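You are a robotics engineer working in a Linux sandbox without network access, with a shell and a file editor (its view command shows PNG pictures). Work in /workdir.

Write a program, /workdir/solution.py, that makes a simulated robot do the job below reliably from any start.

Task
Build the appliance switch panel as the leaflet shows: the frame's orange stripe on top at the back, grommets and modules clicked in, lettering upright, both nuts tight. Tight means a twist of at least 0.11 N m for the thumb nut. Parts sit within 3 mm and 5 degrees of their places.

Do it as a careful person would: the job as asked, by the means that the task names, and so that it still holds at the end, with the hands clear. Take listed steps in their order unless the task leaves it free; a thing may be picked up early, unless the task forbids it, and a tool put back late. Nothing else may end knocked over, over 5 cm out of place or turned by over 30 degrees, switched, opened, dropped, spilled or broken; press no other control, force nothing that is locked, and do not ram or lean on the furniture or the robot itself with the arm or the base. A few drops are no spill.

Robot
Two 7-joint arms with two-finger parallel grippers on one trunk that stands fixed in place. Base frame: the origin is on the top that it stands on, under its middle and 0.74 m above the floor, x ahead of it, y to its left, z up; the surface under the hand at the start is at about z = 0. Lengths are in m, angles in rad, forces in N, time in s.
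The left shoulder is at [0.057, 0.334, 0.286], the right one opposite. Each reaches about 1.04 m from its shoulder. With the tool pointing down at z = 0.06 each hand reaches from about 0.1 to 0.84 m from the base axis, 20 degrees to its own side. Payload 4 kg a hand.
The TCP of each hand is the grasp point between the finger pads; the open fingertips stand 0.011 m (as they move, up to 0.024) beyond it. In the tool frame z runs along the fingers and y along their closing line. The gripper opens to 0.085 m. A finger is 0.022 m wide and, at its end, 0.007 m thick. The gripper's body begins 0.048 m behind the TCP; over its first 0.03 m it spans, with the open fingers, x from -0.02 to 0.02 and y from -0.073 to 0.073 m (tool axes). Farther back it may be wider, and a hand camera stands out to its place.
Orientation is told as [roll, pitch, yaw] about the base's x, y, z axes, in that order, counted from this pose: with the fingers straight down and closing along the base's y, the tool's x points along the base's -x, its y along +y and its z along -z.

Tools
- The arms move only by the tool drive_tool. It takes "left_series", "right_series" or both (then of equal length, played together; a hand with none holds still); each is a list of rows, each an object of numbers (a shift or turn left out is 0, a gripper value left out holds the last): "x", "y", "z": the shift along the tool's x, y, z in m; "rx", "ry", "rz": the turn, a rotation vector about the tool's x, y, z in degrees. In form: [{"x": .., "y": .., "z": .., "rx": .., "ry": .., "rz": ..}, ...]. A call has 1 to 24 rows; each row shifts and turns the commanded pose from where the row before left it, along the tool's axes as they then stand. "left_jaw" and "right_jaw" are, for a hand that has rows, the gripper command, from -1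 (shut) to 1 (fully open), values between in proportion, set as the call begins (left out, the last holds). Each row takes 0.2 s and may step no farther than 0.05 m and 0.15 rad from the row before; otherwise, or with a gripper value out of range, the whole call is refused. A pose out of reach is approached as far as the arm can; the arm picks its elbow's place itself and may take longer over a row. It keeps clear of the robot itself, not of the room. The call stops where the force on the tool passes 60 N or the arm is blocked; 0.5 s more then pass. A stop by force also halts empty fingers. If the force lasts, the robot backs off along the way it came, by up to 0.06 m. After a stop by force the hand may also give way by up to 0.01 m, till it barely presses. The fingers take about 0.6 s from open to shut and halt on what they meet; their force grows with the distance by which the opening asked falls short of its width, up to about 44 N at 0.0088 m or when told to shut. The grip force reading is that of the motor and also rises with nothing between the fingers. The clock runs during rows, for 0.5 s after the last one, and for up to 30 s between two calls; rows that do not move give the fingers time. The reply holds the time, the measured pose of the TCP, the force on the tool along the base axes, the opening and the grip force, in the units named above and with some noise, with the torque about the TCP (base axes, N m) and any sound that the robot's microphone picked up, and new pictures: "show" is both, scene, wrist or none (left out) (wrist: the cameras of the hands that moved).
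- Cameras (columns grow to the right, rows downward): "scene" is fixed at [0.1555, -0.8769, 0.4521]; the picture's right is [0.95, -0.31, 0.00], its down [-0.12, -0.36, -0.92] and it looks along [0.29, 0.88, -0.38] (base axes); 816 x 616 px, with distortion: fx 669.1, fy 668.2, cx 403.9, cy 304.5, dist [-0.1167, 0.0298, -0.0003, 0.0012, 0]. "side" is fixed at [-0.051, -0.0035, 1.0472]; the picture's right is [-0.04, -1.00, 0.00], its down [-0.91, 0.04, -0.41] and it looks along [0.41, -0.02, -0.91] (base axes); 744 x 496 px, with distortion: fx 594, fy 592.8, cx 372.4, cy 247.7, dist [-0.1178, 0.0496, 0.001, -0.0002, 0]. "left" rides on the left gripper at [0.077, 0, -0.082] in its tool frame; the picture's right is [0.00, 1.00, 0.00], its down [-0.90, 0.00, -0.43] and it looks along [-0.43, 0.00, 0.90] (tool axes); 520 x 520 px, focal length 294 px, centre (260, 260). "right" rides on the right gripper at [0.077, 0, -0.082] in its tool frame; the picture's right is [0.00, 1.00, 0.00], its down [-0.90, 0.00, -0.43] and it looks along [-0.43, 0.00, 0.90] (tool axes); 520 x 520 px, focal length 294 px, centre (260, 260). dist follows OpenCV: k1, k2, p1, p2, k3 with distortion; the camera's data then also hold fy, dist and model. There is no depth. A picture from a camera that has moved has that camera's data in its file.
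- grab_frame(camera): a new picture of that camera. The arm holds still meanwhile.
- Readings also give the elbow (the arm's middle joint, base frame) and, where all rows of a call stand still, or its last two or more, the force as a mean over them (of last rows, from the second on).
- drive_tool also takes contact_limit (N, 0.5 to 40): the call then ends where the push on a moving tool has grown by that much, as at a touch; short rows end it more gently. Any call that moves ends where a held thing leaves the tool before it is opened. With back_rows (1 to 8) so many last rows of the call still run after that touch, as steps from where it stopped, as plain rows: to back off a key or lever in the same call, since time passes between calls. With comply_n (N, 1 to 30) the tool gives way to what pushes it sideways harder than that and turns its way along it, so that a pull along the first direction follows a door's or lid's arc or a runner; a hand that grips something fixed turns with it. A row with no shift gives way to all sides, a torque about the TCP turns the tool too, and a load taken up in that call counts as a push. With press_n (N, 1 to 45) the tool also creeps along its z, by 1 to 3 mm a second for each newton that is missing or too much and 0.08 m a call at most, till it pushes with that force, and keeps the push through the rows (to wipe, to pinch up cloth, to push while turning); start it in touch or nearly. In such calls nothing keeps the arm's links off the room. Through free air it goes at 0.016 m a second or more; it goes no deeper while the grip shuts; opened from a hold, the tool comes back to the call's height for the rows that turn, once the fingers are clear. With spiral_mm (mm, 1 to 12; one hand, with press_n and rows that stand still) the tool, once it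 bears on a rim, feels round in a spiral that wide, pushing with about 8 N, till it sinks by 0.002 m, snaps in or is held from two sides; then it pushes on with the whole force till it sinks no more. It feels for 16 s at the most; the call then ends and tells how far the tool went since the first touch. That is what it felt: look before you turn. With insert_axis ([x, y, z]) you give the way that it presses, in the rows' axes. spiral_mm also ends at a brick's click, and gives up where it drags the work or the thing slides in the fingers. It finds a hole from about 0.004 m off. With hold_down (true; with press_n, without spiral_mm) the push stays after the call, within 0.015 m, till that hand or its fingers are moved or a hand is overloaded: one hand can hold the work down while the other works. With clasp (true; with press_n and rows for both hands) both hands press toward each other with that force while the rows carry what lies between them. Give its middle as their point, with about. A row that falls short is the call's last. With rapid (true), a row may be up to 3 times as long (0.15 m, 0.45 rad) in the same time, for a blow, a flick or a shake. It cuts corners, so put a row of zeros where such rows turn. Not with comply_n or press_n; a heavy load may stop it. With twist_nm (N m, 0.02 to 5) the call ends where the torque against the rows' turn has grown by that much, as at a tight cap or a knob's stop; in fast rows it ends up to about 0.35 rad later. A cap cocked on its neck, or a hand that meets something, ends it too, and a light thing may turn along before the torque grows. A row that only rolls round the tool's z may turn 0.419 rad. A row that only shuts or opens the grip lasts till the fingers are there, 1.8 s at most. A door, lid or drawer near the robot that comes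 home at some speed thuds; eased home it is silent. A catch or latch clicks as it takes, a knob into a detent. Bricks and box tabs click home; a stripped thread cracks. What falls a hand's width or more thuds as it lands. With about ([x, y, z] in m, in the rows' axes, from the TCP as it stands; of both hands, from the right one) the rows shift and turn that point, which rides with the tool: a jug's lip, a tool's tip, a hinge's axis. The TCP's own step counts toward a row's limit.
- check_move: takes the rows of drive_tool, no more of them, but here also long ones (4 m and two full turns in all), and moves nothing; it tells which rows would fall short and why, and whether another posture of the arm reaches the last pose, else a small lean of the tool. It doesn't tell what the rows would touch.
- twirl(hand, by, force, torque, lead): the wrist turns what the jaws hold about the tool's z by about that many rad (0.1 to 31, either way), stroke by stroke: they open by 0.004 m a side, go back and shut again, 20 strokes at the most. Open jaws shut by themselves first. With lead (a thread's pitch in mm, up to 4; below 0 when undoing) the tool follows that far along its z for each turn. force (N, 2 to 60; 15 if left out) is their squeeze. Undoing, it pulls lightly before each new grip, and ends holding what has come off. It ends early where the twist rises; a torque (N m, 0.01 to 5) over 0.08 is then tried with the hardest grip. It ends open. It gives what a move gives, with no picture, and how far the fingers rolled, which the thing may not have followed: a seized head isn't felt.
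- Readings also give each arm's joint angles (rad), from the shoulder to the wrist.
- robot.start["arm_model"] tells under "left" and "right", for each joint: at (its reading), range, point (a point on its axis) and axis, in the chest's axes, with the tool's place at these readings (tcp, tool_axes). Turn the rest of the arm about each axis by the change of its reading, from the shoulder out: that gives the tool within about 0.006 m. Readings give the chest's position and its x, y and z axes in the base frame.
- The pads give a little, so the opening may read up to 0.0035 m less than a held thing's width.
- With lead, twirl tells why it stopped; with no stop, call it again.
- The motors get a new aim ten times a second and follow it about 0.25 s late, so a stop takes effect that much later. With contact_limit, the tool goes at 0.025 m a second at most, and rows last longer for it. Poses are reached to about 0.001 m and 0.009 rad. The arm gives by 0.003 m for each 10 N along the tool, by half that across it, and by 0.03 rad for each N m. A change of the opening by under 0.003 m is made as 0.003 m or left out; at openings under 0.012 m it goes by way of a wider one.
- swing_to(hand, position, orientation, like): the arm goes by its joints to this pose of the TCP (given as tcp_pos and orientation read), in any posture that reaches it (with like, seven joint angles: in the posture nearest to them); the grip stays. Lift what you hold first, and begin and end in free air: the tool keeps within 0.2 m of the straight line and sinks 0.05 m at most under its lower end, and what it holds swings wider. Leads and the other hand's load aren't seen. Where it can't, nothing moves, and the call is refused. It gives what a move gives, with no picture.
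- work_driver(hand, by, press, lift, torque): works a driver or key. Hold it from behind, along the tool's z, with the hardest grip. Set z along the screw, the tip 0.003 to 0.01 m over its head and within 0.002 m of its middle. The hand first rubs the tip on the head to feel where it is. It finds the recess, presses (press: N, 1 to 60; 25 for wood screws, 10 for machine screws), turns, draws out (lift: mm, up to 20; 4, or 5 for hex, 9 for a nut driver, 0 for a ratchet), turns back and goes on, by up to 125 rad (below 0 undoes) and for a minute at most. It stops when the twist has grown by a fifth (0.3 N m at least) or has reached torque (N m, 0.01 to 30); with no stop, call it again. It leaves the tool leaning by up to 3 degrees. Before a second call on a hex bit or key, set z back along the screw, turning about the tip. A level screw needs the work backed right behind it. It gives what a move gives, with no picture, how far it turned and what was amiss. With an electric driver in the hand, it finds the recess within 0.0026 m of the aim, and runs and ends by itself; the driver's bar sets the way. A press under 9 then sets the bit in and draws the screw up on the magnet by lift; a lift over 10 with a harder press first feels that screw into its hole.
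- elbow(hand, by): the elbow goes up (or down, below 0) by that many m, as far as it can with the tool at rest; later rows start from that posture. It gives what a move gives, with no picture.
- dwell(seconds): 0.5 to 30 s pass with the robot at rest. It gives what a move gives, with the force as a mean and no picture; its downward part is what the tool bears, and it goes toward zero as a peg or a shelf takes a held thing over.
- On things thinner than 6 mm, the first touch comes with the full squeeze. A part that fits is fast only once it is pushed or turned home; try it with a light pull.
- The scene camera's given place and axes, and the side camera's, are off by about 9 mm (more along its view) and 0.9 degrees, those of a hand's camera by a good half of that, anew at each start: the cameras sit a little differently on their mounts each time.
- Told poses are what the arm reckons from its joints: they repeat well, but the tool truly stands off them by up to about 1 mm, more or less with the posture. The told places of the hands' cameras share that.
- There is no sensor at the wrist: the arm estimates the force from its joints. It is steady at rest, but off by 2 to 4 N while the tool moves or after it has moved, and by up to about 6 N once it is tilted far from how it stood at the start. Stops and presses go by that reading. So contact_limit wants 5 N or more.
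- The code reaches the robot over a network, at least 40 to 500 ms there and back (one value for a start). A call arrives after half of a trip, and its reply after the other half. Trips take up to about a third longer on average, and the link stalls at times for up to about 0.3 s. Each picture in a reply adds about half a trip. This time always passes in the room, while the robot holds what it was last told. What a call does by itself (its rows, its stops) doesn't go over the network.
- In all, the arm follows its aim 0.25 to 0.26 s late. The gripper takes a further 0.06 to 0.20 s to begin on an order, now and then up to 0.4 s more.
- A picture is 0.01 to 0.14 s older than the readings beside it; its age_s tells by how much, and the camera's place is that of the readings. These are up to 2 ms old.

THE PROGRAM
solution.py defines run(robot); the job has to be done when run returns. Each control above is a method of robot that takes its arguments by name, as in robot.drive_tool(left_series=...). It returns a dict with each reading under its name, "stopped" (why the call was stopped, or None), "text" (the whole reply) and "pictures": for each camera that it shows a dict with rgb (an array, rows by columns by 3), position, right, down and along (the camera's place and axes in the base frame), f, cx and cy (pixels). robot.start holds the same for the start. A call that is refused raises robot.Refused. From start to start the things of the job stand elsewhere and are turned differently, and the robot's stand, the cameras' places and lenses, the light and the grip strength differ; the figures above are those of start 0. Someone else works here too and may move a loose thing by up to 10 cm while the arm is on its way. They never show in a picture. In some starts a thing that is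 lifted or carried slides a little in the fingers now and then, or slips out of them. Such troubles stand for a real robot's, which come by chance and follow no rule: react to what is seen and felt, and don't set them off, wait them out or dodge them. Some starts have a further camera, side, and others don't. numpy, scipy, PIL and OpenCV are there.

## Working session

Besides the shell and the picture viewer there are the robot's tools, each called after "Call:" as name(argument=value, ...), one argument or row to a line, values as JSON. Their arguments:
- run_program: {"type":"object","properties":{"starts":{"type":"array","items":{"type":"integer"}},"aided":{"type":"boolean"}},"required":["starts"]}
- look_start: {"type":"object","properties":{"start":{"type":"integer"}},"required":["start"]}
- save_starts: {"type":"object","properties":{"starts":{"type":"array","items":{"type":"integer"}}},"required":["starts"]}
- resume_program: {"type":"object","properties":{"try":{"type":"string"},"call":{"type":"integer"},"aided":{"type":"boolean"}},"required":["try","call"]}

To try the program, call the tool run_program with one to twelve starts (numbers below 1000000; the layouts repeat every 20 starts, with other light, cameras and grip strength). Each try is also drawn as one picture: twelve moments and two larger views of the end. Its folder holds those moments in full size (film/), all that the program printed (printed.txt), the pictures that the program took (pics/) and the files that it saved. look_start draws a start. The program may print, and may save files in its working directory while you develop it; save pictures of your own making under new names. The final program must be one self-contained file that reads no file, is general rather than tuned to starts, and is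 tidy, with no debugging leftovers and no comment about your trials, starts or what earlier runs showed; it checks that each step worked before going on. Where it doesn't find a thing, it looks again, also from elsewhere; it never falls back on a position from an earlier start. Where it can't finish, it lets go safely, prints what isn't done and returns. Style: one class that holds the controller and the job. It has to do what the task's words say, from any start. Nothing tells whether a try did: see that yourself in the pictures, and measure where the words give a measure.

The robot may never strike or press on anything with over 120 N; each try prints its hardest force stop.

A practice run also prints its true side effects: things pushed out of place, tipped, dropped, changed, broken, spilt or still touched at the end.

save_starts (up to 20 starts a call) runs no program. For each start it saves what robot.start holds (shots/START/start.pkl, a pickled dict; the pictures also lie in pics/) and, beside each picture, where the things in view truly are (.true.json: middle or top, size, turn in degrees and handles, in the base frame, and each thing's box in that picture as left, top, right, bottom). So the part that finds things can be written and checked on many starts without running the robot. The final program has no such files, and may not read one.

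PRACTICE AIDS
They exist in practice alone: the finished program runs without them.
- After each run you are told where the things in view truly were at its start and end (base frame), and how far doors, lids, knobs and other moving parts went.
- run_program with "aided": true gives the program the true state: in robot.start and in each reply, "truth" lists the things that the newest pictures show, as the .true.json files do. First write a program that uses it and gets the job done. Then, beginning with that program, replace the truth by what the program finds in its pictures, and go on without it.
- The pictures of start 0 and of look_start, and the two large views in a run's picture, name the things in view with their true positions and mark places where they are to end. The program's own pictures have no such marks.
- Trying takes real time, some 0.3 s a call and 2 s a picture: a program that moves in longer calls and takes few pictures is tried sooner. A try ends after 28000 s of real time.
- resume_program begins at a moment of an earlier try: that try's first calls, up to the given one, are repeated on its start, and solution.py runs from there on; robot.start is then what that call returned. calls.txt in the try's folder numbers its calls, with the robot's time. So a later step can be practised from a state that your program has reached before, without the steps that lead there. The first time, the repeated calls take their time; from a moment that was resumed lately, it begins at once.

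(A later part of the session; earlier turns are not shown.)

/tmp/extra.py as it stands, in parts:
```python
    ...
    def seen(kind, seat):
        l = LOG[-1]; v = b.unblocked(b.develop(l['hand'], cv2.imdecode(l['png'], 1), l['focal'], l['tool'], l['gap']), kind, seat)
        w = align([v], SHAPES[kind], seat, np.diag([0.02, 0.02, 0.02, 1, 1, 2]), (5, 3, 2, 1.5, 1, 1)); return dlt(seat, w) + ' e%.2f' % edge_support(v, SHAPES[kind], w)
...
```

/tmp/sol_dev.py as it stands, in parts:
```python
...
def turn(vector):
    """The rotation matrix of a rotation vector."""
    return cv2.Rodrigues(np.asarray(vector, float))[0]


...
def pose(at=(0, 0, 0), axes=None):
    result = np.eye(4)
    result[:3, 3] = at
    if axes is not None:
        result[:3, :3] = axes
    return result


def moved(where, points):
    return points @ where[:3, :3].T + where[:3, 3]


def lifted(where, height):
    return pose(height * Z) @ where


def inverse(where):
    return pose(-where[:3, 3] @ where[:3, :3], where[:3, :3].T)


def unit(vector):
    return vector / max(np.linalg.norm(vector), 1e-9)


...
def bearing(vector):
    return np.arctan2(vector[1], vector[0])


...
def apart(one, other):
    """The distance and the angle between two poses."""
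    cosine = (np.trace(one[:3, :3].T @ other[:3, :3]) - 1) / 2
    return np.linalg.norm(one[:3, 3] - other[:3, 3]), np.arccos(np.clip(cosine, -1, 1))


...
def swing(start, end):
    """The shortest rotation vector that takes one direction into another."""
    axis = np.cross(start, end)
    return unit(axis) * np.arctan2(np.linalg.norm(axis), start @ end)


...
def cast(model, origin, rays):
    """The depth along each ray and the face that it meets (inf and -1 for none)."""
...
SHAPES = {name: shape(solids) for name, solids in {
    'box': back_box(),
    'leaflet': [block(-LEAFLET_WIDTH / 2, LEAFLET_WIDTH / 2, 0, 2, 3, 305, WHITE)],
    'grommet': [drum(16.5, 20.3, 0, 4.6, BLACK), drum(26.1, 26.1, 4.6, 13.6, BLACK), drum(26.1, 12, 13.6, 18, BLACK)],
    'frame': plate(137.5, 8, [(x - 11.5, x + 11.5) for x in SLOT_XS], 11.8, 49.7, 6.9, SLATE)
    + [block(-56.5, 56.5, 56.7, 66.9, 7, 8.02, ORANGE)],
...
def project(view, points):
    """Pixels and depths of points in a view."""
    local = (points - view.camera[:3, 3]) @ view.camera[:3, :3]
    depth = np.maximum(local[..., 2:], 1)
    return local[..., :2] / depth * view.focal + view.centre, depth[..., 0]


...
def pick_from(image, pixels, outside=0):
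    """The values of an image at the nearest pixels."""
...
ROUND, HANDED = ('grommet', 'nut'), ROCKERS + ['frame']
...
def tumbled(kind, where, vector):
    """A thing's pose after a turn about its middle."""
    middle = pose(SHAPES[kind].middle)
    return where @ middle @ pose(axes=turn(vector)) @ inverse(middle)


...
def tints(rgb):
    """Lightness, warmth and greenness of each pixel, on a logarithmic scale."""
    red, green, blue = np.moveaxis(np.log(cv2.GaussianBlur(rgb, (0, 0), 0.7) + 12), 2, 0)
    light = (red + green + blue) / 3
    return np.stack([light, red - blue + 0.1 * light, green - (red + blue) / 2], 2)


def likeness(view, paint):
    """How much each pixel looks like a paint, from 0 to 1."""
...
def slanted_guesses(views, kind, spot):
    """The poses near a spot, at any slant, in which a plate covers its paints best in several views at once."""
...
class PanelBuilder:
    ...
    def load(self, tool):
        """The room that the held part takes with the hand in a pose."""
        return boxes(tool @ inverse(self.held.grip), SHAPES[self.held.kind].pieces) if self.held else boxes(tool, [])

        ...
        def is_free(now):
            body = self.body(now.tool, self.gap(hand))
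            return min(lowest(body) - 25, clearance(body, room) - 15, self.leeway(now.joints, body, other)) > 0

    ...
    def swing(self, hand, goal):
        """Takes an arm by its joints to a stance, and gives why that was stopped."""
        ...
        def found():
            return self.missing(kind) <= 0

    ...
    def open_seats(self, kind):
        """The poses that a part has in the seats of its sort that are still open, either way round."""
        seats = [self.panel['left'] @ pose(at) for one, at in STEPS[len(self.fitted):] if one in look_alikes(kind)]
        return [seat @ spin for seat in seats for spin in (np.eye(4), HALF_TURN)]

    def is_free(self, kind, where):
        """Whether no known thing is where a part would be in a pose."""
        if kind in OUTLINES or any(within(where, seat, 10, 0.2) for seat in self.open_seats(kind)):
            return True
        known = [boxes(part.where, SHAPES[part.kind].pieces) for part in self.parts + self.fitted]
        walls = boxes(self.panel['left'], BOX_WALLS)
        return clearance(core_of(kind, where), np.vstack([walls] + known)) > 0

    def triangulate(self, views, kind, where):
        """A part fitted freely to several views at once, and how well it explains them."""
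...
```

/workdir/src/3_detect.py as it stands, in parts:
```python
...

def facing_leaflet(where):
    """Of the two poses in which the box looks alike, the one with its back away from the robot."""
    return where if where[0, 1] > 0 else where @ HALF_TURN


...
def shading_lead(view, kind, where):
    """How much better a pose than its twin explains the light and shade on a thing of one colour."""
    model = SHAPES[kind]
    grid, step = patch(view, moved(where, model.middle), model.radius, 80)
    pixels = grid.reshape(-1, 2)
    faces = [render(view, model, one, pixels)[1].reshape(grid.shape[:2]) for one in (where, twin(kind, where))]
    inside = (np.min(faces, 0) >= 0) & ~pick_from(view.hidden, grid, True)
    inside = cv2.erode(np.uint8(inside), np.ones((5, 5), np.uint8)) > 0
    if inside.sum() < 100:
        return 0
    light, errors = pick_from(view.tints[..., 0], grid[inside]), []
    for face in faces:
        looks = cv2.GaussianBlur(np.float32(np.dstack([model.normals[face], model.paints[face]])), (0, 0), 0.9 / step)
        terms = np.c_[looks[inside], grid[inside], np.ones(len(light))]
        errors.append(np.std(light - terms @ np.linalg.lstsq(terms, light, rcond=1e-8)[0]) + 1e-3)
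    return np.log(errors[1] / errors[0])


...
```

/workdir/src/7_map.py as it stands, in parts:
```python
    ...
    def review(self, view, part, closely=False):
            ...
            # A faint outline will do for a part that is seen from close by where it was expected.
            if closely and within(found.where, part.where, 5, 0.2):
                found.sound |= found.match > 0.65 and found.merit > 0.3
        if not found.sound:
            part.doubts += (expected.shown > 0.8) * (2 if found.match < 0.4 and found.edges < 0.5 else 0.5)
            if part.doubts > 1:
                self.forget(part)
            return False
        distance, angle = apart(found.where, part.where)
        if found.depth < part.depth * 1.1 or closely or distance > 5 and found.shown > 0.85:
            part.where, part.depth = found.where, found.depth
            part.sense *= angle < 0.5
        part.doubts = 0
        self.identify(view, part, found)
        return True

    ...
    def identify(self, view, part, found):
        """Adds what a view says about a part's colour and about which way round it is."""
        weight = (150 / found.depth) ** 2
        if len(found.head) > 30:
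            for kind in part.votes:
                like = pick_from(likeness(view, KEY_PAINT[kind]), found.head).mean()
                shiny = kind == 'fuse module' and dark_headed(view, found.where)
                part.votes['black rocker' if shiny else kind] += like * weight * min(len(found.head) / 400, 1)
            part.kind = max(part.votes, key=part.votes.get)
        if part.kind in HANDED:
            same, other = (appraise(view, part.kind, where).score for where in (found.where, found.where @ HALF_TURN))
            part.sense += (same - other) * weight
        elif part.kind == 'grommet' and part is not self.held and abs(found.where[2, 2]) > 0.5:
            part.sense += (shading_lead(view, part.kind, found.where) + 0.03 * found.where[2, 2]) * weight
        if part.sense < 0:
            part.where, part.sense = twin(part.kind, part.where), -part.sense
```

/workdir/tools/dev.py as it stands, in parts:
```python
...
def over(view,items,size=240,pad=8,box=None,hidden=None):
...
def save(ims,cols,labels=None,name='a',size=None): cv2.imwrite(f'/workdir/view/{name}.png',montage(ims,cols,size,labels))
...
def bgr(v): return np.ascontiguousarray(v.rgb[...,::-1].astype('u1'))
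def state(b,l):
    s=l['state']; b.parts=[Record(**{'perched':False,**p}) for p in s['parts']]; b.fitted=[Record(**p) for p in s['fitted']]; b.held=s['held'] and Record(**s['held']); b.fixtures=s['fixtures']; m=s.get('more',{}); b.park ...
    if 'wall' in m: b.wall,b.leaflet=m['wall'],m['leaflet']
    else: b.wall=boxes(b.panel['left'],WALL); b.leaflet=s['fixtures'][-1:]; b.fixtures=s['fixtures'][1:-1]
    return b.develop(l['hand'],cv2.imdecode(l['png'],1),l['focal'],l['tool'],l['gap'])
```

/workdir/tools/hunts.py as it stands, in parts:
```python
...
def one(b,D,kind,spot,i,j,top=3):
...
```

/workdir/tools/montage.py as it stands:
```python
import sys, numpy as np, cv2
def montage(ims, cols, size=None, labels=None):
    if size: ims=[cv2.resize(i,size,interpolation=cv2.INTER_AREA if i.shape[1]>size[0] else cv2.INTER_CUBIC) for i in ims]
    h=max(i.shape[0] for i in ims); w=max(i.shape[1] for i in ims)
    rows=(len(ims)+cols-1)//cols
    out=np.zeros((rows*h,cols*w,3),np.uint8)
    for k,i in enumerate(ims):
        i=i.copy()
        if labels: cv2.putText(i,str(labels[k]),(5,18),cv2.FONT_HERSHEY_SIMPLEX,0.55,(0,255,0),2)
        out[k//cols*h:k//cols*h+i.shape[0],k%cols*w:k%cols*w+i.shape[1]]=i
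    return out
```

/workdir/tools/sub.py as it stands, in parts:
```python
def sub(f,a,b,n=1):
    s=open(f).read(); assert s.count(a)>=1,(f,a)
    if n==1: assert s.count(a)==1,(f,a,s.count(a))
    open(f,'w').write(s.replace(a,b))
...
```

```bash
cd /workdir; cat > /tmp/a.py <<'E'
import pickle,glob,numpy as np
for f in sorted(glob.glob('runs/02[3-9]*/log.pkl')):
    D=pickle.load(open(f,'rb')); C=[c for c in D['calls'] if c[0]!='check_move']
    for j,(name,tag,k,r) in enumerate(C):
        s=r.get('stopped') or ''
        if 'left the tool' in s:
            h='left' if 'left_series' in k or k.get('hand')=='left' else 'right'
            print(f.split('/')[1],'%.0f'%r['time'],tag,'gap %.1f -> %.1f -> %.1f'%tuple(1000*C[min(i,len(C)-1)][3][h+'_gripper_width'] for i in (j-1,j,j+1)),'z %.0f'%(1000*r[h+'_tcp_pos'][2]),r[h+'_grip_force'],r.get('heard'))
E
python3 /tmp/a.py
```

```text
025_start13 679 cross gap 34.0 -> 0.0 -> 84.8 z 158 33.5 None
025_start17 313 cross gap 33.8 -> 0.0 -> 0.0 z 158 40.9 None
025_start17 873 cross gap 42.2 -> 15.6 -> 0.0 z 91 2.7 None
025_start2 852 cross gap 42.0 -> 24.8 -> 0.0 z 88 2.0 None
025_start2 1114 cross gap 24.0 -> 0.0 -> 0.0 z 154 31.8 None
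025_start5 558 cross gap 34.0 -> 8.1 -> 0.0 z 157 3.0 thud
025_start5 665 cross gap 42.2 -> 15.5 -> 0.0 z 92 2.1 None
026_start22 2467 cross gap 25.5 -> 0.0 -> 0.0 z 132 38.7 thud
026_start22 2663 cross gap 42.1 -> 0.0 -> 0.0 z 103 37.4 None
026_start22 4203 cross gap 23.9 -> 0.0 -> 0.0 z 88 38.0 None
026_start22 4442 cross gap 14.5 -> 0.0 -> 0.0 z 140 39.4 None
026_start22 4776 cross gap 14.5 -> 0.0 -> 0.0 z 88 41.0 None
026_start24 346 cross gap 55.0 -> 0.0 -> 0.0 z 131 0.0 thud
026_start24 900 cross gap 33.9 -> 0.0 -> 84.8 z 157 31.5 thud
026_start26 636 cross gap 25.7 -> 0.0 -> 84.6 z 139 34.9 thud
026_start26 2025 cross gap 25.7 -> 0.0 -> 0.0 z 112 35.1 None
026_start26 3337 set_down gap 25.7 -> 0.0 -> 0.0 z 43 34.6 None
026_start28 1319 cross gap 26.0 -> 0.0 -> 85.2 z 140 32.8 None
026_start30 1611 cross gap 26.0 -> 0.0 -> 85.3 z 140 30.6 None
026_start32 2810 cross gap 34.0 -> 0.0 -> 84.8 z 156 35.2 thud
026_start32 2931 cross gap 42.0 -> 0.0 -> 0.0 z 91 23.0 None
026_start32 3256 cross gap 24.0 -> 0.0 -> 84.8 z 154 35.0 thud
026_start35 2681 cross gap 40.0 -> 0.0 -> 0.0 z 102 21.8 None
026_start35 4178 cross gap 26.0 -> 0.0 -> 0.0 z 142 39.2 thud
026_start36 1112 cross gap 34.0 -> 0.0 -> 84.8 z 158 30.3 None
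026_start36 1159 cross gap 34.0 -> 0.0 -> 85.3 z 121 30.4 None
027_start27 1416 cross gap 55.6 -> 0.0 -> 0.0 z 142 36.5 None
027_start27 1794 cross gap 34.1 -> 0.0 -> 84.8 z 159 24.5 None
027_start32 290 cross gap 25.6 -> 0.0 -> 0.0 z 103 31.0 None
027_start35 771 cross gap 42.1 -> 11.5 -> 0.0 z 86 2.4 None
027_start37 978 cross gap 42.0 -> 7.5 -> 0.0 z 88 3.0 None
027_start37 1207 cross gap 24.0 -> 0.0 -> 84.9 z 153 38.3 thud
027_start37 1758 pick gap 27.6 -> 0.0 -> 26.7 z 41 38.8 None
027_start37 2025 cross gap 14.4 -> 0.0 -> 0.0 z 95 38.4 None
027_start37 2130 cross gap 15.3 -> 0.0 -> 84.9 z 140 38.1 thud
027_start37 2549 cross gap 14.4 -> 0.0 -> 0.0 z 139 35.2 None
027_start37 2971 cross gap 15.6 -> 0.0 -> 0.0 z 94 38.4 None
027_start37 3035 cross gap 15.6 -> 0.0 -> 0.0 z 91 38.8 None
027_start37 3082 cross gap 14.7 -> 0.0 -> 84.9 z 136 38.9 None
027_start37 3130 cross gap 14.7 -> 0.0 -> 85.2 z 186 37.7 None
027_start37 3180 cross gap 14.4 -> 0.0 -> 84.9 z 137 38.5 None
027_start37 3221 cross gap 15.6 -> 0.0 -> 0.0 z 97 37.0 None
027_start37 3280 cross gap 14.7 -> 0.0 -> 84.9 z 136 38.5 None
027_start37 3336 cross gap 15.6 -> 0.0 -> 0.0 z 94 38.4 None
027_start40 662 cross gap 33.8 -> 16.9 -> 0.0 z 117 2.3 None
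028_start102 971 cross gap 41.9 -> 0.0 -> 85.1 z 154 32.7 thud
028_start103 698 cross gap 41.9 -> 0.0 -> 0.0 z 86 36.6 None
028_start109 967 cross gap 36.0 -> 0.0 -> 0.0 z 88 41.2 None
028_start109 1036 cross gap 42.0 -> 0.0 -> 0.0 z 87 39.8 None
028_start109 1280 cross gap 24.0 -> 0.0 -> 85.3 z 155 41.2 thud
028_start109 1542 cross gap 26.0 -> 0.0 -> 85.3 z 139 41.5 None
028_start111 821 cross gap 24.0 -> 0.0 -> 85.2 z 153 29.5 thud
028_start111 1402 cross gap 14.4 -> 0.0 -> 0.0 z 140 30.1 None
028_start111 1428 cross gap 14.4 -> 0.0 -> 0.0 z 85 32.6 None
029_start115 356 pick gap 22.0 -> 0.0 -> 0.0 z 48 32.5 None
029_start118 644 pick gap 28.0 -> 28.0 -> 28.0 z 46 38.5 None
029_start129 1253 set_down gap 36.0 -> 0.0 -> 0.0 z 51 29.3 None
029_start131 689 cross gap 25.7 -> 0.0 -> 0.0 z 84 31.3 None
029_start131 2335 cross gap 41.8 -> 9.6 -> 0.0 z 88 2.8 thud
```

```bash
cd /workdir; grep -n -B8 -A3 "FAIL" runs/029_start114/dbg.txt runs/029_start117/dbg.txt runs/029_start122/dbg.txt | cut -c1-170; grep -n -B6 -A1 "FAIL no hand" runs/029_start131/dbg.txt | cut -c1-170
```

```text
runs/029_start114/dbg.txt-167-1429   set down ['brown carrier@[535  90]^1.0']
runs/029_start114/dbg.txt-168-1429 PLAN brown carrier brown carrier@[535  90]^1.0 left direct cost 0.0 lean 0
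runs/029_start114/dbg.txt-169-1445   picked gap 24.0 fit moved 1.4 #96
runs/029_start114/dbg.txt-170-1450 DROP panel brown carrier at [ 55. -70. 148.]
runs/029_start114/dbg.txt-171-Trying again, since dropped.
runs/029_start114/dbg.txt-172-1494   hunt brown carrier [295.1 -95.    0. ] False #97-101
runs/029_start114/dbg.txt-173-1620   hunt brown carrier [ 496. -305.    0.] True #111-115
runs/029_start114/dbg.txt-174-1620   recovered brown carrier [295.1 -95.    0. ] 0 ['brown carrier@[ 485 -333]^-0.1 z10']
runs/029_start114/dbg.txt:175:1620 FAIL no hand can take the brown carrier
runs/029_start114/dbg.txt-176-1620 PLAN red carrier red carrier@[397 241]^1.0 left direct cost 1.0 lean 0
runs/029_start114/dbg.txt-177-1672   picked gap 24.0 fit moved 0.6 #116
runs/029_start114/dbg.txt-178-1677   inhand [ 0.4 -0.1 -0. ] [-0.  -0.5 -0. ] e0.85 #117
--
runs/029_start117/dbg.txt-107-1052   press {} rise 0.8 [0.1 0.2] snap None
runs/029_start117/dbg.txt-108-1058 PLAN brown carrier brown carrier@[536  19]^1.0 right direct cost 0.0 lean 1
runs/029_start117/dbg.txt-109-1068   picked gap 24.0 fit moved 0.1 #67
runs/029_start117/dbg.txt-110-1073 DROP panel brown carrier at [-38. -31. 146.]
runs/029_start117/dbg.txt-111-Trying again, since dropped.
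runs/029_start117/dbg.txt-112-1124   hunt brown carrier [334.3  48.4   0. ] False #68-72
runs/029_start117/dbg.txt-113-1249   hunt brown carrier [ 498.8 -239.5    0. ] True #82-86
runs/029_start117/dbg.txt-114-1249   recovered brown carrier [334.3  48.4   0. ] 0 ['brown carrier@[566 158]^1.0 z-0', 'brown carrier@[ 471 -207]^-1.0 z22']
runs/029_start117/dbg.txt:115:1249 FAIL no hand can take the brown carrier
runs/029_start117/dbg.txt-116-1249 PLAN red carrier red carrier@[329 404]^1.0 left direct cost 1.9 lean 1
runs/029_start117/dbg.txt-117-1302   picked gap 24.0 fit moved 0.6 #87
runs/029_start117/dbg.txt-118-1312   inhand [ 1.  -0.2 -0.4] [-0.2 -0.2 -0.1] e0.71 #88
--
runs/029_start117/dbg.txt-154-1534 PLAN cover cover@[363  10]^1.0 left direct cost 22.0 lean 8
runs/029_start117/dbg.txt-155-1550   stop in pick stopped in row 2 (left hand): the force on the tool changed by as much as was asked; the commanded pose now li
runs/029_start117/dbg.txt-156-Trying again, since the fingers met something on the way to the cover.
runs/029_start117/dbg.txt-157-1550 PLAN cover cover@[364  11]^1.0 right direct cost 22.2 lean 7
runs/029_start117/dbg.txt-158-1573   stop in pick stopped in row 2 (right hand): the force on the tool changed by as much as was asked; the commanded pose now l
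runs/029_start117/dbg.txt-159-Trying again, since the fingers met something on the way to the cover.
runs/029_start117/dbg.txt-160-1573 PLAN cover cover@[364  10]^1.0 right direct cost 39.0 lean 8
runs/029_start117/dbg.txt-161-Trying again, since the cover looked different from close by.
runs/029_start117/dbg.txt:162:1585 FAIL no hand can take the cover
runs/029_start117/dbg.txt-163-1594 END fitted 15 pics 108 real 2204 cpu 282
--
runs/029_start122/dbg.txt-49- 597 PLAN frame frame@[ 223 -240]^1.0 left direct cost 0.7 lean 0
runs/029_start122/dbg.txt-50- 628   picked gap 55.1 fit moved 2.8 #36
runs/029_start122/dbg.txt-51- 632 DROP route frame at [  0.  31. 119.]
runs/029_start122/dbg.txt-52-Trying again, since dropped.
runs/029_start122/dbg.txt-53- 650   hunt frame [296.2  59.    0. ] False #37-41
runs/029_start122/dbg.txt-54- 818   hunt frame [ 400.2 -194.3    0. ] False #51-55
runs/029_start122/dbg.txt-55- 861   hunt frame [296.2  59.    0. ] False #56-60
runs/029_start122/dbg.txt-56- 957   hunt frame [ 400.2 -194.3    0. ] False #70-74
runs/029_start122/dbg.txt:57: 957 FAIL the frame was not found
runs/029_start122/dbg.txt-58- 971 END fitted 2 pics 75 real 1368 cpu 153
224-2322   picked gap 41.8 stand moved 0.1 #131
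225-2335   stop in cross stopped in row 6 (right hand): the held thing left the tool; the commanded pose is now the measured one
226-2335   heard in cross thud
227-Trying again, since the fuse module slipped out of the fingers.
228-2371   hunt fuse module [ 607.7 -169.4    0. ] True #133-137
229-2371   recovered fuse module [ 607.7 -169.4    0. ] 0 ['fuse module@[209 315]^0.1 z11', 'fuse module@[575 -49]^0.1 z14']
230:2371 FAIL no hand can take the fuse module
231-2390 END fitted 9 pics 138 real 3195 cpu 616
```

```bash
cd /workdir; cat > /tmp/a.py <<'E'
exec(open('/workdir/tools/dev.py').read())
ims=[];lab=[]
for run,idx,name in (('029_start114',range(97,102),'brown'),('029_start117',range(68,73),'brown'),('029_start122',range(37,42),'frame'),('029_start131',range(133,138),'module')):
    b,D=load(run); seen=set()
    for i in idx:
        l=D['log'][i]; v=state(b,l)
        for t in l['truth'] or []:
            if name in t['name']:
                key=(t['name'],tuple(np.round(moved(inverse(b.panel['left']),np.array(t['centre'])*1000))),tuple(np.round(np.array(t['centre'])*1000)),t['yaw'],t['tilt'])
                if key not in seen: seen.add(key); print(run,i,key)
        ims.append(bgr(v)[::-1,::-1][140:].copy()); lab.append('%s %d'%(run[-3:],i))
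    print('panel',b.panel['left'][:3,3],np.degrees(bearing(b.panel['left'][:3,0])))
save(ims,5,lab)
E
OMP_NUM_THREADS=1 python3 /tmp/a.py; python3 -c "
import cv2; im=cv2.imread('/workdir/view/a.png'); print(im.shape); cv2.imwrite('/workdir/view/a.png',cv2.resize(im,None,fx=0.75,fy=0.75,interpolation=cv2.INTER_AREA))"
```

```text
029_start114 97 ('brown fuse carrier', (np.float64(-38.0), np.float64(-31.0), np.float64(76.0)), (np.float64(334.0), np.float64(-2.0), np.float64(76.0)), -89.0, 0)
029_start114 97 ('brown fuse carrier', (np.float64(238.0), np.float64(-355.0), np.float64(6.0)), (np.float64(10.0), np.float64(-278.0), np.float64(6.0)), 69.0, 90)
panel [365.42 -40.11  -0.44] -90.00859981731526
029_start117 68 ('brown fuse carrier', (np.float64(-149.0), np.float64(199.0), np.float64(16.0)), (np.float64(565.0), np.float64(159.0), np.float64(16.0)), 24.0, 0)
029_start117 68 ('brown fuse carrier', (np.float64(-38.0), np.float64(-34.0), np.float64(86.0)), (np.float64(331.0), np.float64(48.0), np.float64(86.0)), 90.0, 45)
panel [365.28  10.36   0.  ] -90.11360267843337
029_start122 37 ('grid frame', (np.float64(10.0), np.float64(-2.0), np.float64(67.0)), (np.float64(263.0), np.float64(49.0), np.float64(67.0)), -83.0, 27)
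panel [265.3   59.37  -0.37] -90.58154019317763
029_start131 133 ('blue rocker module', (np.float64(-38.0), np.float64(33.0), np.float64(63.0)), (np.float64(347.0), np.float64(149.0), np.float64(64.0)), -90.0, 0)
029_start131 133 ('fuse module', (np.float64(-39.0), np.float64(-29.0), np.float64(61.0)), (np.float64(285.0), np.float64(149.0), np.float64(62.0)), -90.0, 0)
029_start131 133 ('yellow rocker module', (np.float64(-12.0), np.float64(33.0), np.float64(63.0)), (np.float64(347.0), np.float64(123.0), np.float64(64.0)), -90.0, 0)
029_start131 133 ('fuse module', (np.float64(-209.0), np.float64(-85.0), np.float64(11.0)), (np.float64(228.0), np.float64(319.0), np.float64(12.0)), -175.0, 86)
029_start131 133 ('green rocker module', (np.float64(14.0), np.float64(33.0), np.float64(63.0)), (np.float64(347.0), np.float64(97.0), np.float64(64.0)), -90.0, 0)
029_start131 133 ('fuse module', (np.float64(-13.0), np.float64(-29.0), np.float64(61.0)), (np.float64(285.0), np.float64(123.0), np.float64(62.0)), -90.0, 0)
029_start131 133 ('black rocker module', (np.float64(40.0), np.float64(33.0), np.float64(63.0)), (np.float64(347.0), np.float64(71.0), np.float64(64.0)), -90.0, 0)
029_start131 133 ('fuse module', (np.float64(169.0), np.float64(276.0), np.float64(15.0)), (np.float64(591.0), np.float64(-57.0), np.float64(15.0)), -22.0, 86)
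panel [313.86 110.43   0.76] -89.70834717607366
(1520, 2600, 3)
```

View /workdir/view/a.png

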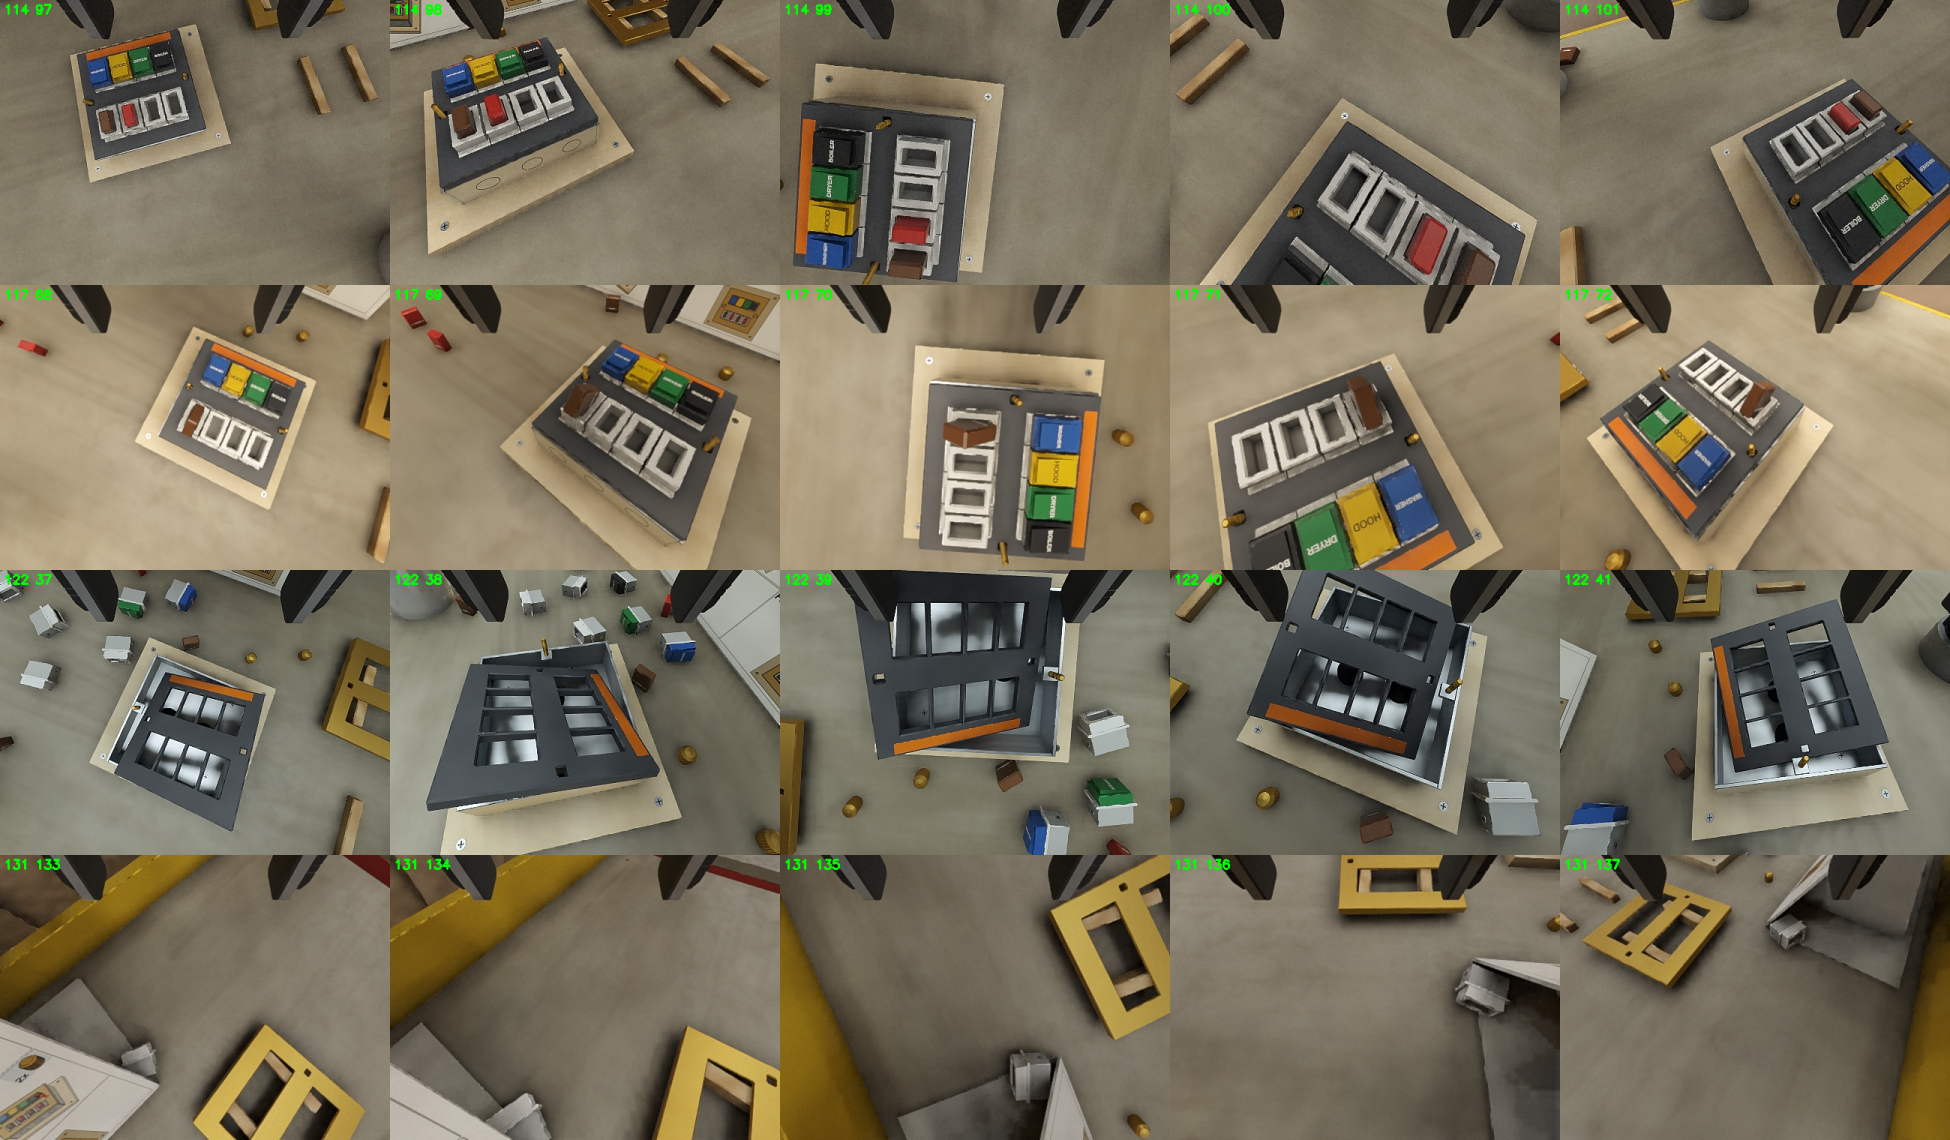

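```bash
cd /workdir; cat tools/sub.py; cat tools/hunts2.py
```

```text
def sub(f,a,b,n=1):
    s=open(f).read(); assert s.count(a)>=1,(f,a)
    if n==1: assert s.count(a)==1,(f,a,s.count(a))
    open(f,'w').write(s.replace(a,b))
g,v,d,h,m,l,mp,p,f=['/workdir/src/'+x+'.py' for x in '1_geometry 2_vision 3_detect 4_hand 5_motion 6_look 7_map 8_pick 9_fit'.split()]
exec(open('/workdir/tools/hunts.py').read().split("if __name__")[0])
for a in sys.argv[1:]:
    run,*ids=a.split(':'); b,D=load(run)
    for kind,spot,i,j in hunts(run):
        if ids and str(i) not in ids: continue
        views=[state(b,D['log'][n]) for n in range(i,j+1)]; b.held=None
        known=[moved(p.where,SHAPES[p.kind].middle) for p in b.parts+b.fitted]
        T={tuple(np.round(np.array(t['centre'])*1000)):t['tilt'] for n in range(i,j+1) for t in D['log'][n]['truth'] or [] if all(w in t['name'] for w in kind.split())}
        T={c:t for c,t in T.items() if min(np.linalg.norm(np.array(c)-k) for k in known)>7}
        t0=time.process_time(); s=b.locate(views,kind,spot)
        print(run,i,kind,'%.2f'%s.score,s.found[0].middle.round(),'tilt %.0f'%np.degrees(np.arccos(s.found[0].where[2,2])),'truth',{tuple(map(int,c)):t for c,t in T.items()},'cpu %.0f'%(time.process_time()-t0),flush=True)
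```

```bash
cd /workdir; rm -rf /tmp/src_029; cp -r src /tmp/src_029; cat > /tmp/e.py <<'E'
exec(open('/workdir/tools/sub.py').read())
sub(d,"""    light, errors = pick_from(view.tints[..., 0], grid[inside]), []
    for face in faces:
        looks = cv2.GaussianBlur(np.float32(np.dstack([model.normals[face], model.paints[face]])), (0, 0), 0.9 / step)
""","""    light, errors = pick_from(view.tints[..., 0], grid[inside]), []
    # A face is lit by which way it looks and by how far it stands out.
    exposure = np.float32(np.c_[model.normals, model.offsets - model.normals @ model.middle])
    for face in faces:
        looks = cv2.GaussianBlur(exposure[face], (0, 0), 0.9 / step)
""")
sub(d,"rcond=1e-8","rcond=1e-6")
sub(d,'''def facing_leaflet(where):''','''def agreement(kind, one, other):
    """1 where two poses of a thing are the same way round, -1 where they are twins, else 0."""
    axis = 2 if kind in ROUND else 0
    return round(one[:3, axis] @ other[:3, axis])


def facing_leaflet(where):''')
sub(mp,"""        distance, angle = apart(found.where, part.where)
        if found.depth < part.depth * 1.1 or closely or distance > 5 and found.shown > 0.85:
            part.where, part.depth = found.where, found.depth
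            part.sense *= angle < 0.5
""","""        shifted = apart(found.where, part.where)[0] > 5 and found.shown > 0.85
        if found.depth < part.depth * 1.1 or closely or shifted:
            part.sense *= agreement(part.kind, found.where, part.where)
            part.where, part.depth = found.where, found.depth
""")
sub(mp,"""            part.kind = max(part.votes, key=part.votes.get)
        if part.kind in HANDED:""","""            part.kind = max(part.votes, key=part.votes.get)
        weight *= agreement(part.kind, found.where, part.where)
        if part.kind in HANDED:""")
E
python3 /tmp/e.py; export OMP_NUM_THREADS=1; timeout 560 python3 tools/hunts2.py 029_start114:97:111 029_start117:68:82 029_start122:37:56
```

```text
029_start114 97 brown carrier 0.16 [334. -80.  77.] tilt 4 truth {(10, -278, 6): 90} cpu 3
029_start114 111 brown carrier 0.56 [ 470. -332.    8.] tilt 97 truth {(10, -278, 6): 90} cpu 43
029_start117 68 brown carrier 0.22 [330.  48.  92.] tilt 138 truth {(331, 48, 86): 45} cpu 25
029_start117 82 brown carrier 0.47 [ 473. -207.    6.] tilt 175 truth {(331, 48, 86): 45} cpu 46
029_start122 37 frame 0.30 [267.  36.  32.] tilt 31 truth {(263, 49, 67): 27} cpu 4
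029_start122 56 frame 0.31 [264.  39.  40.] tilt 24 truth {(263, 49, 67): 27} cpu 4
```

```bash
cd /workdir; cat > /tmp/a.py <<'E'
exec(open('/workdir/tools/dev.py').read())
ims=[];lab=[]
b,D=load('029_start117'); views=[state(b,D['log'][n]) for n in range(68,73)]; b.held=None
kind='brown carrier'; seat=b.open_seats(kind)[0]
for ang in (-0.8,0.8,-1.6,1.6,2.4,-2.4,3.14):
    w=tumbled(kind,lifted(seat,10),ang*X); fr=b.is_free; b.is_free=lambda *a:True
    s=b.triangulate(views,kind,w); b.is_free=fr
    print(ang,'%.2f'%s.score,s.found[0].middle.round(),s.found[0].where[2,2].round(2),b.is_free(kind,s.found[0].where),[(round(f.edges,2),round(f.match,2),round(f.shown,2)) for f in s.found])
    if ang in (-0.8,0.8): ims+=[over(v,[(kind,s.found[0].where)],size=300,pad=20) for v in views]
b,D=load('029_start122'); views=[state(b,D['log'][n]) for n in range(37,42)]; b.held=None
kind='frame'
G=slanted_guesses(views,kind,np.array([296.2,59,0]))
print(G[0][:3,3],G[0][:3,2])
for w in G:
    s=b.triangulate(views,kind,w); print('%.2f'%s.score,s.found[0].middle.round(),s.found[0].where[:3,2].round(2))
ims+=[over(v,[(kind,G[0])],size=300,pad=20) for v in views]
best=None
for ax in np.radians(range(0,360,30)):
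    R=turn(np.radians(27)*np.array([np.cos(ax),np.sin(ax),0]))@turn(np.radians(-83)*Z)
    s=b.triangulate(views,kind,pose(np.array([263,49,67])-R@SHAPES[kind].middle,R))
    if not best or s.score>best.score: best=s
s=best;print('true %.2f'%s.score,s.found[0].middle.round(),s.found[0].where[:3,2].round(2),[(round(f.edges,2),round(f.match,2),round(f.shown,2)) for f in s.found])
ims+=[over(v,[(kind,s.found[0].where)],size=300,pad=20) for v in views]
save(ims,5)
E
OMP_NUM_THREADS=1 python3 /tmp/a.py
```

```text
-0.8 0.30 [331.  49.  85.] 0.49 False [(np.float64(0.53), np.float64(0.5), np.float64(0.99)), (np.float64(0.4), np.float64(0.58), np.float64(0.92)), (np.float64(0.33), np.float64(0.33), np.float64(0.95)), (np.float64(0.38), np.float64(0.57), np.float64(0.97)), (np.float64(0.4), np.float64(0.43), np.float64(0.94))]
0.8 0.48 [331.  49.  85.] 0.71 False [(np.float64(0.7), np.float64(0.52), np.float64(1.0)), (np.float64(0.44), np.float64(0.67), np.float64(0.92)), (np.float64(0.48), np.float64(0.34), np.float64(0.94)), (np.float64(0.54), np.float64(0.61), np.float64(0.98)), (np.float64(0.68), np.float64(0.45), np.float64(0.93))]
-1.6 0.19 [332.  50.  89.] -0.11 True [(np.float64(0.47), np.float64(0.48), np.float64(1.0)), (np.float64(0.23), np.float64(0.56), np.float64(0.98)), (np.float64(0.31), np.float64(0.28), np.float64(0.98)), (np.float64(0.26), np.float64(0.57), np.float64(0.99)), (np.float64(0.32), np.float64(0.37), np.float64(0.97))]
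1.6 0.26 [332.  48.  89.] 0.05 True [(np.float64(0.46), np.float64(0.51), np.float64(1.0)), (np.float64(0.25), np.float64(0.52), np.float64(0.98)), (np.float64(0.4), np.float64(0.3), np.float64(0.98)), (np.float64(0.39), np.float64(0.54), np.float64(0.99)), (np.float64(0.4), np.float64(0.39), np.float64(0.97))]
2.4 0.32 [331.  48.  87.] -0.62 False [(np.float64(0.56), np.float64(0.49), np.float64(1.0)), (np.float64(0.47), np.float64(0.56), np.float64(0.95)), (np.float64(0.37), np.float64(0.32), np.float64(0.97)), (np.float64(0.39), np.float64(0.56), np.float64(0.98)), (np.float64(0.4), np.float64(0.41), np.float64(0.96))]
-2.4 0.46 [331.  49.  85.] -0.72 False [(np.float64(0.73), np.float64(0.52), np.float64(1.0)), (np.float64(0.42), np.float64(0.65), np.float64(0.93)), (np.float64(0.44), np.float64(0.34), np.float64(0.95)), (np.float64(0.53), np.float64(0.61), np.float64(0.98)), (np.float64(0.65), np.float64(0.44), np.float64(0.93))]
3.14 0.22 [334.  49.  86.] -1.0 False [(np.float64(0.41), np.float64(0.54), np.float64(0.99)), (np.float64(0.19), np.float64(0.54), np.float64(0.88)), (np.float64(0.41), np.float64(0.29), np.float64(0.92)), (np.float64(0.44), np.float64(0.56), np.float64(0.96)), (np.float64(0.21), np.float64(0.36), np.float64(0.87))]
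[271.33  33.34  26.61] [-0.47  0.32  0.82]
0.30 [267.  36.  32.] [-0.4   0.32  0.86]
0.18 [266.  34.  32.] [-0.41  0.31  0.86]
0.23 [268.  36.  32.] [-0.47  0.29  0.83]
0.14 [266.  35.  33.] [-0.41  0.3   0.86]
true 0.68 [262.  49.  67.] [0.28 0.37 0.89] [(np.float64(0.73), np.float64(0.91), np.float64(1.0)), (np.float64(0.64), np.float64(0.86), np.float64(1.0)), (np.float64(0.63), np.float64(0.79), np.float64(0.89)), (np.float64(0.69), np.float64(0.89), np.float64(0.99)), (np.float64(0.68), np.float64(0.9), np.float64(0.99))]
```

```bash
cd /workdir; cat > /tmp/a.py <<'E'
exec(open('/workdir/tools/dev.py').read())
b,D=load('029_start122'); kind='frame'
def sg(views, kind, spot, seed, z, true=None):
    model, line = SHAPES[kind], np.linspace(-80, 80, 17)
    points = np.stack(np.meshgrid(line, line, model.span[2, 1] - 3), 3).reshape(-1, 3)
    face = cast(model, 1e4 * Z, points - 1e4 * Z)[1]
    masks = {paint: (model.paints[face] == paint) & (face >= 0) for paint in np.unique(model.paints)}
    weights = np.transpose([mask / mask.sum() - 0.5 * ~mask / (~mask).sum() for mask in masks.values()])
    maps = [np.dstack([cv2.blur((likeness(view, paint) - 0.4) * ~view.hidden, (9, 9)) for paint in masks]) for view in views]
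    if true is not None: print('true worth',sum(np.tensordot(pick_from(shown, project(view, moved(true,points)[None])[0]), weights) for view, shown in zip(views, maps)), {k:m.sum() for k,m in masks.items()})
    chance, spread = np.random.default_rng(seed), np.array([0.35, 0.35, 1.5, 50, 50, 20])
    best = np.tile([0, 0, 0, *spot[:2], z], (40, 1))
    for share in 0.85 ** np.arange(24):
        tried = np.vstack([best, np.repeat(best, 25, 0) + chance.normal(size=(25 * len(best), 6)) * spread * share])
        axes = (Rotation.from_rotvec(tried[:, :3] * (1, 1, 0)) * Rotation.from_rotvec(tried[:, :3] * Z)).as_matrix()
        places = points @ axes.transpose(0, 2, 1) + tried[:, None, 3:]
        worth = sum(np.tensordot(pick_from(shown, project(view, places)[0]), weights) for view, shown in zip(views, maps))
        best = tried[np.argsort(-worth)[:len(best)]]
    return worth.max(),best[0]
R=turn(swing(Z,unit(np.array([.28,.37,.89]))))@turn(np.radians(-83)*Z)
for a in (37,56):
    views=[state(b,D['log'][n]) for n in range(a,a+5)]; b.held=None
    T=b.triangulate(views,kind,pose(np.array([263,49,67])-R@SHAPES[kind].middle,R)); print(T.score)
    for seed,z in enumerate((50,50,20,80,80)):
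        t0=time.process_time(); print(z,sg(views,kind,np.array([296.2,59,0]),seed,z,T.found[0].where if seed==0 else None),time.process_time()-t0)
E
OMP_NUM_THREADS=1 python3 /tmp/a.py
```

```text
0.6765907544426977
true worth [4.47] {np.int64(10): np.int64(96), np.int64(11): np.int64(11)}
50 (np.float64(4.630393233844039), array([ -0.35,  -0.5 ,  -1.36, 271.33,  33.34,  26.61])) 1.81210307
50 (np.float64(5.496806412830592), array([ -0.42,   0.28,  -1.51, 262.39,  48.65,  70.55])) 1.7545911390000004
20 (np.float64(5.510241029911247), array([ -0.41,   0.29,  -1.51, 262.53,  49.07,  70.46])) 1.7366415700000006
80 (np.float64(5.522302228864122), array([ -0.4 ,   0.29,  -1.51, 262.69,  48.66,  69.93])) 1.7470552590000006
80 (np.float64(5.50770600943281), array([ -0.42,   0.29,  -1.52, 262.65,  49.46,  69.97])) 1.7012343000000003
0.6340883489522322
true worth [4.81] {np.int64(10): np.int64(96), np.int64(11): np.int64(11)}
50 (np.float64(4.658117359309851), array([ -0.31,  -0.23,  -1.41, 265.68,  37.38,  37.29])) 1.6136953389999995
50 (np.float64(5.52074166025556), array([ -0.35,   0.26,  -1.51, 262.51,  47.07,  65.41])) 1.6158092699999997
20 (np.float64(5.671947151920759), array([ -0.37,   0.33,  -1.52, 263.36,  47.75,  69.68])) 1.6006599990000012
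80 (np.float64(5.665507669882624), array([ -0.38,   0.33,  -1.51, 263.32,  48.74,  69.13])) 1.524786370000001
80 (np.float64(5.675291621022389), array([ -0.37,   0.33,  -1.52, 263.69,  47.56,  69.61])) 1.4998654490000014
```

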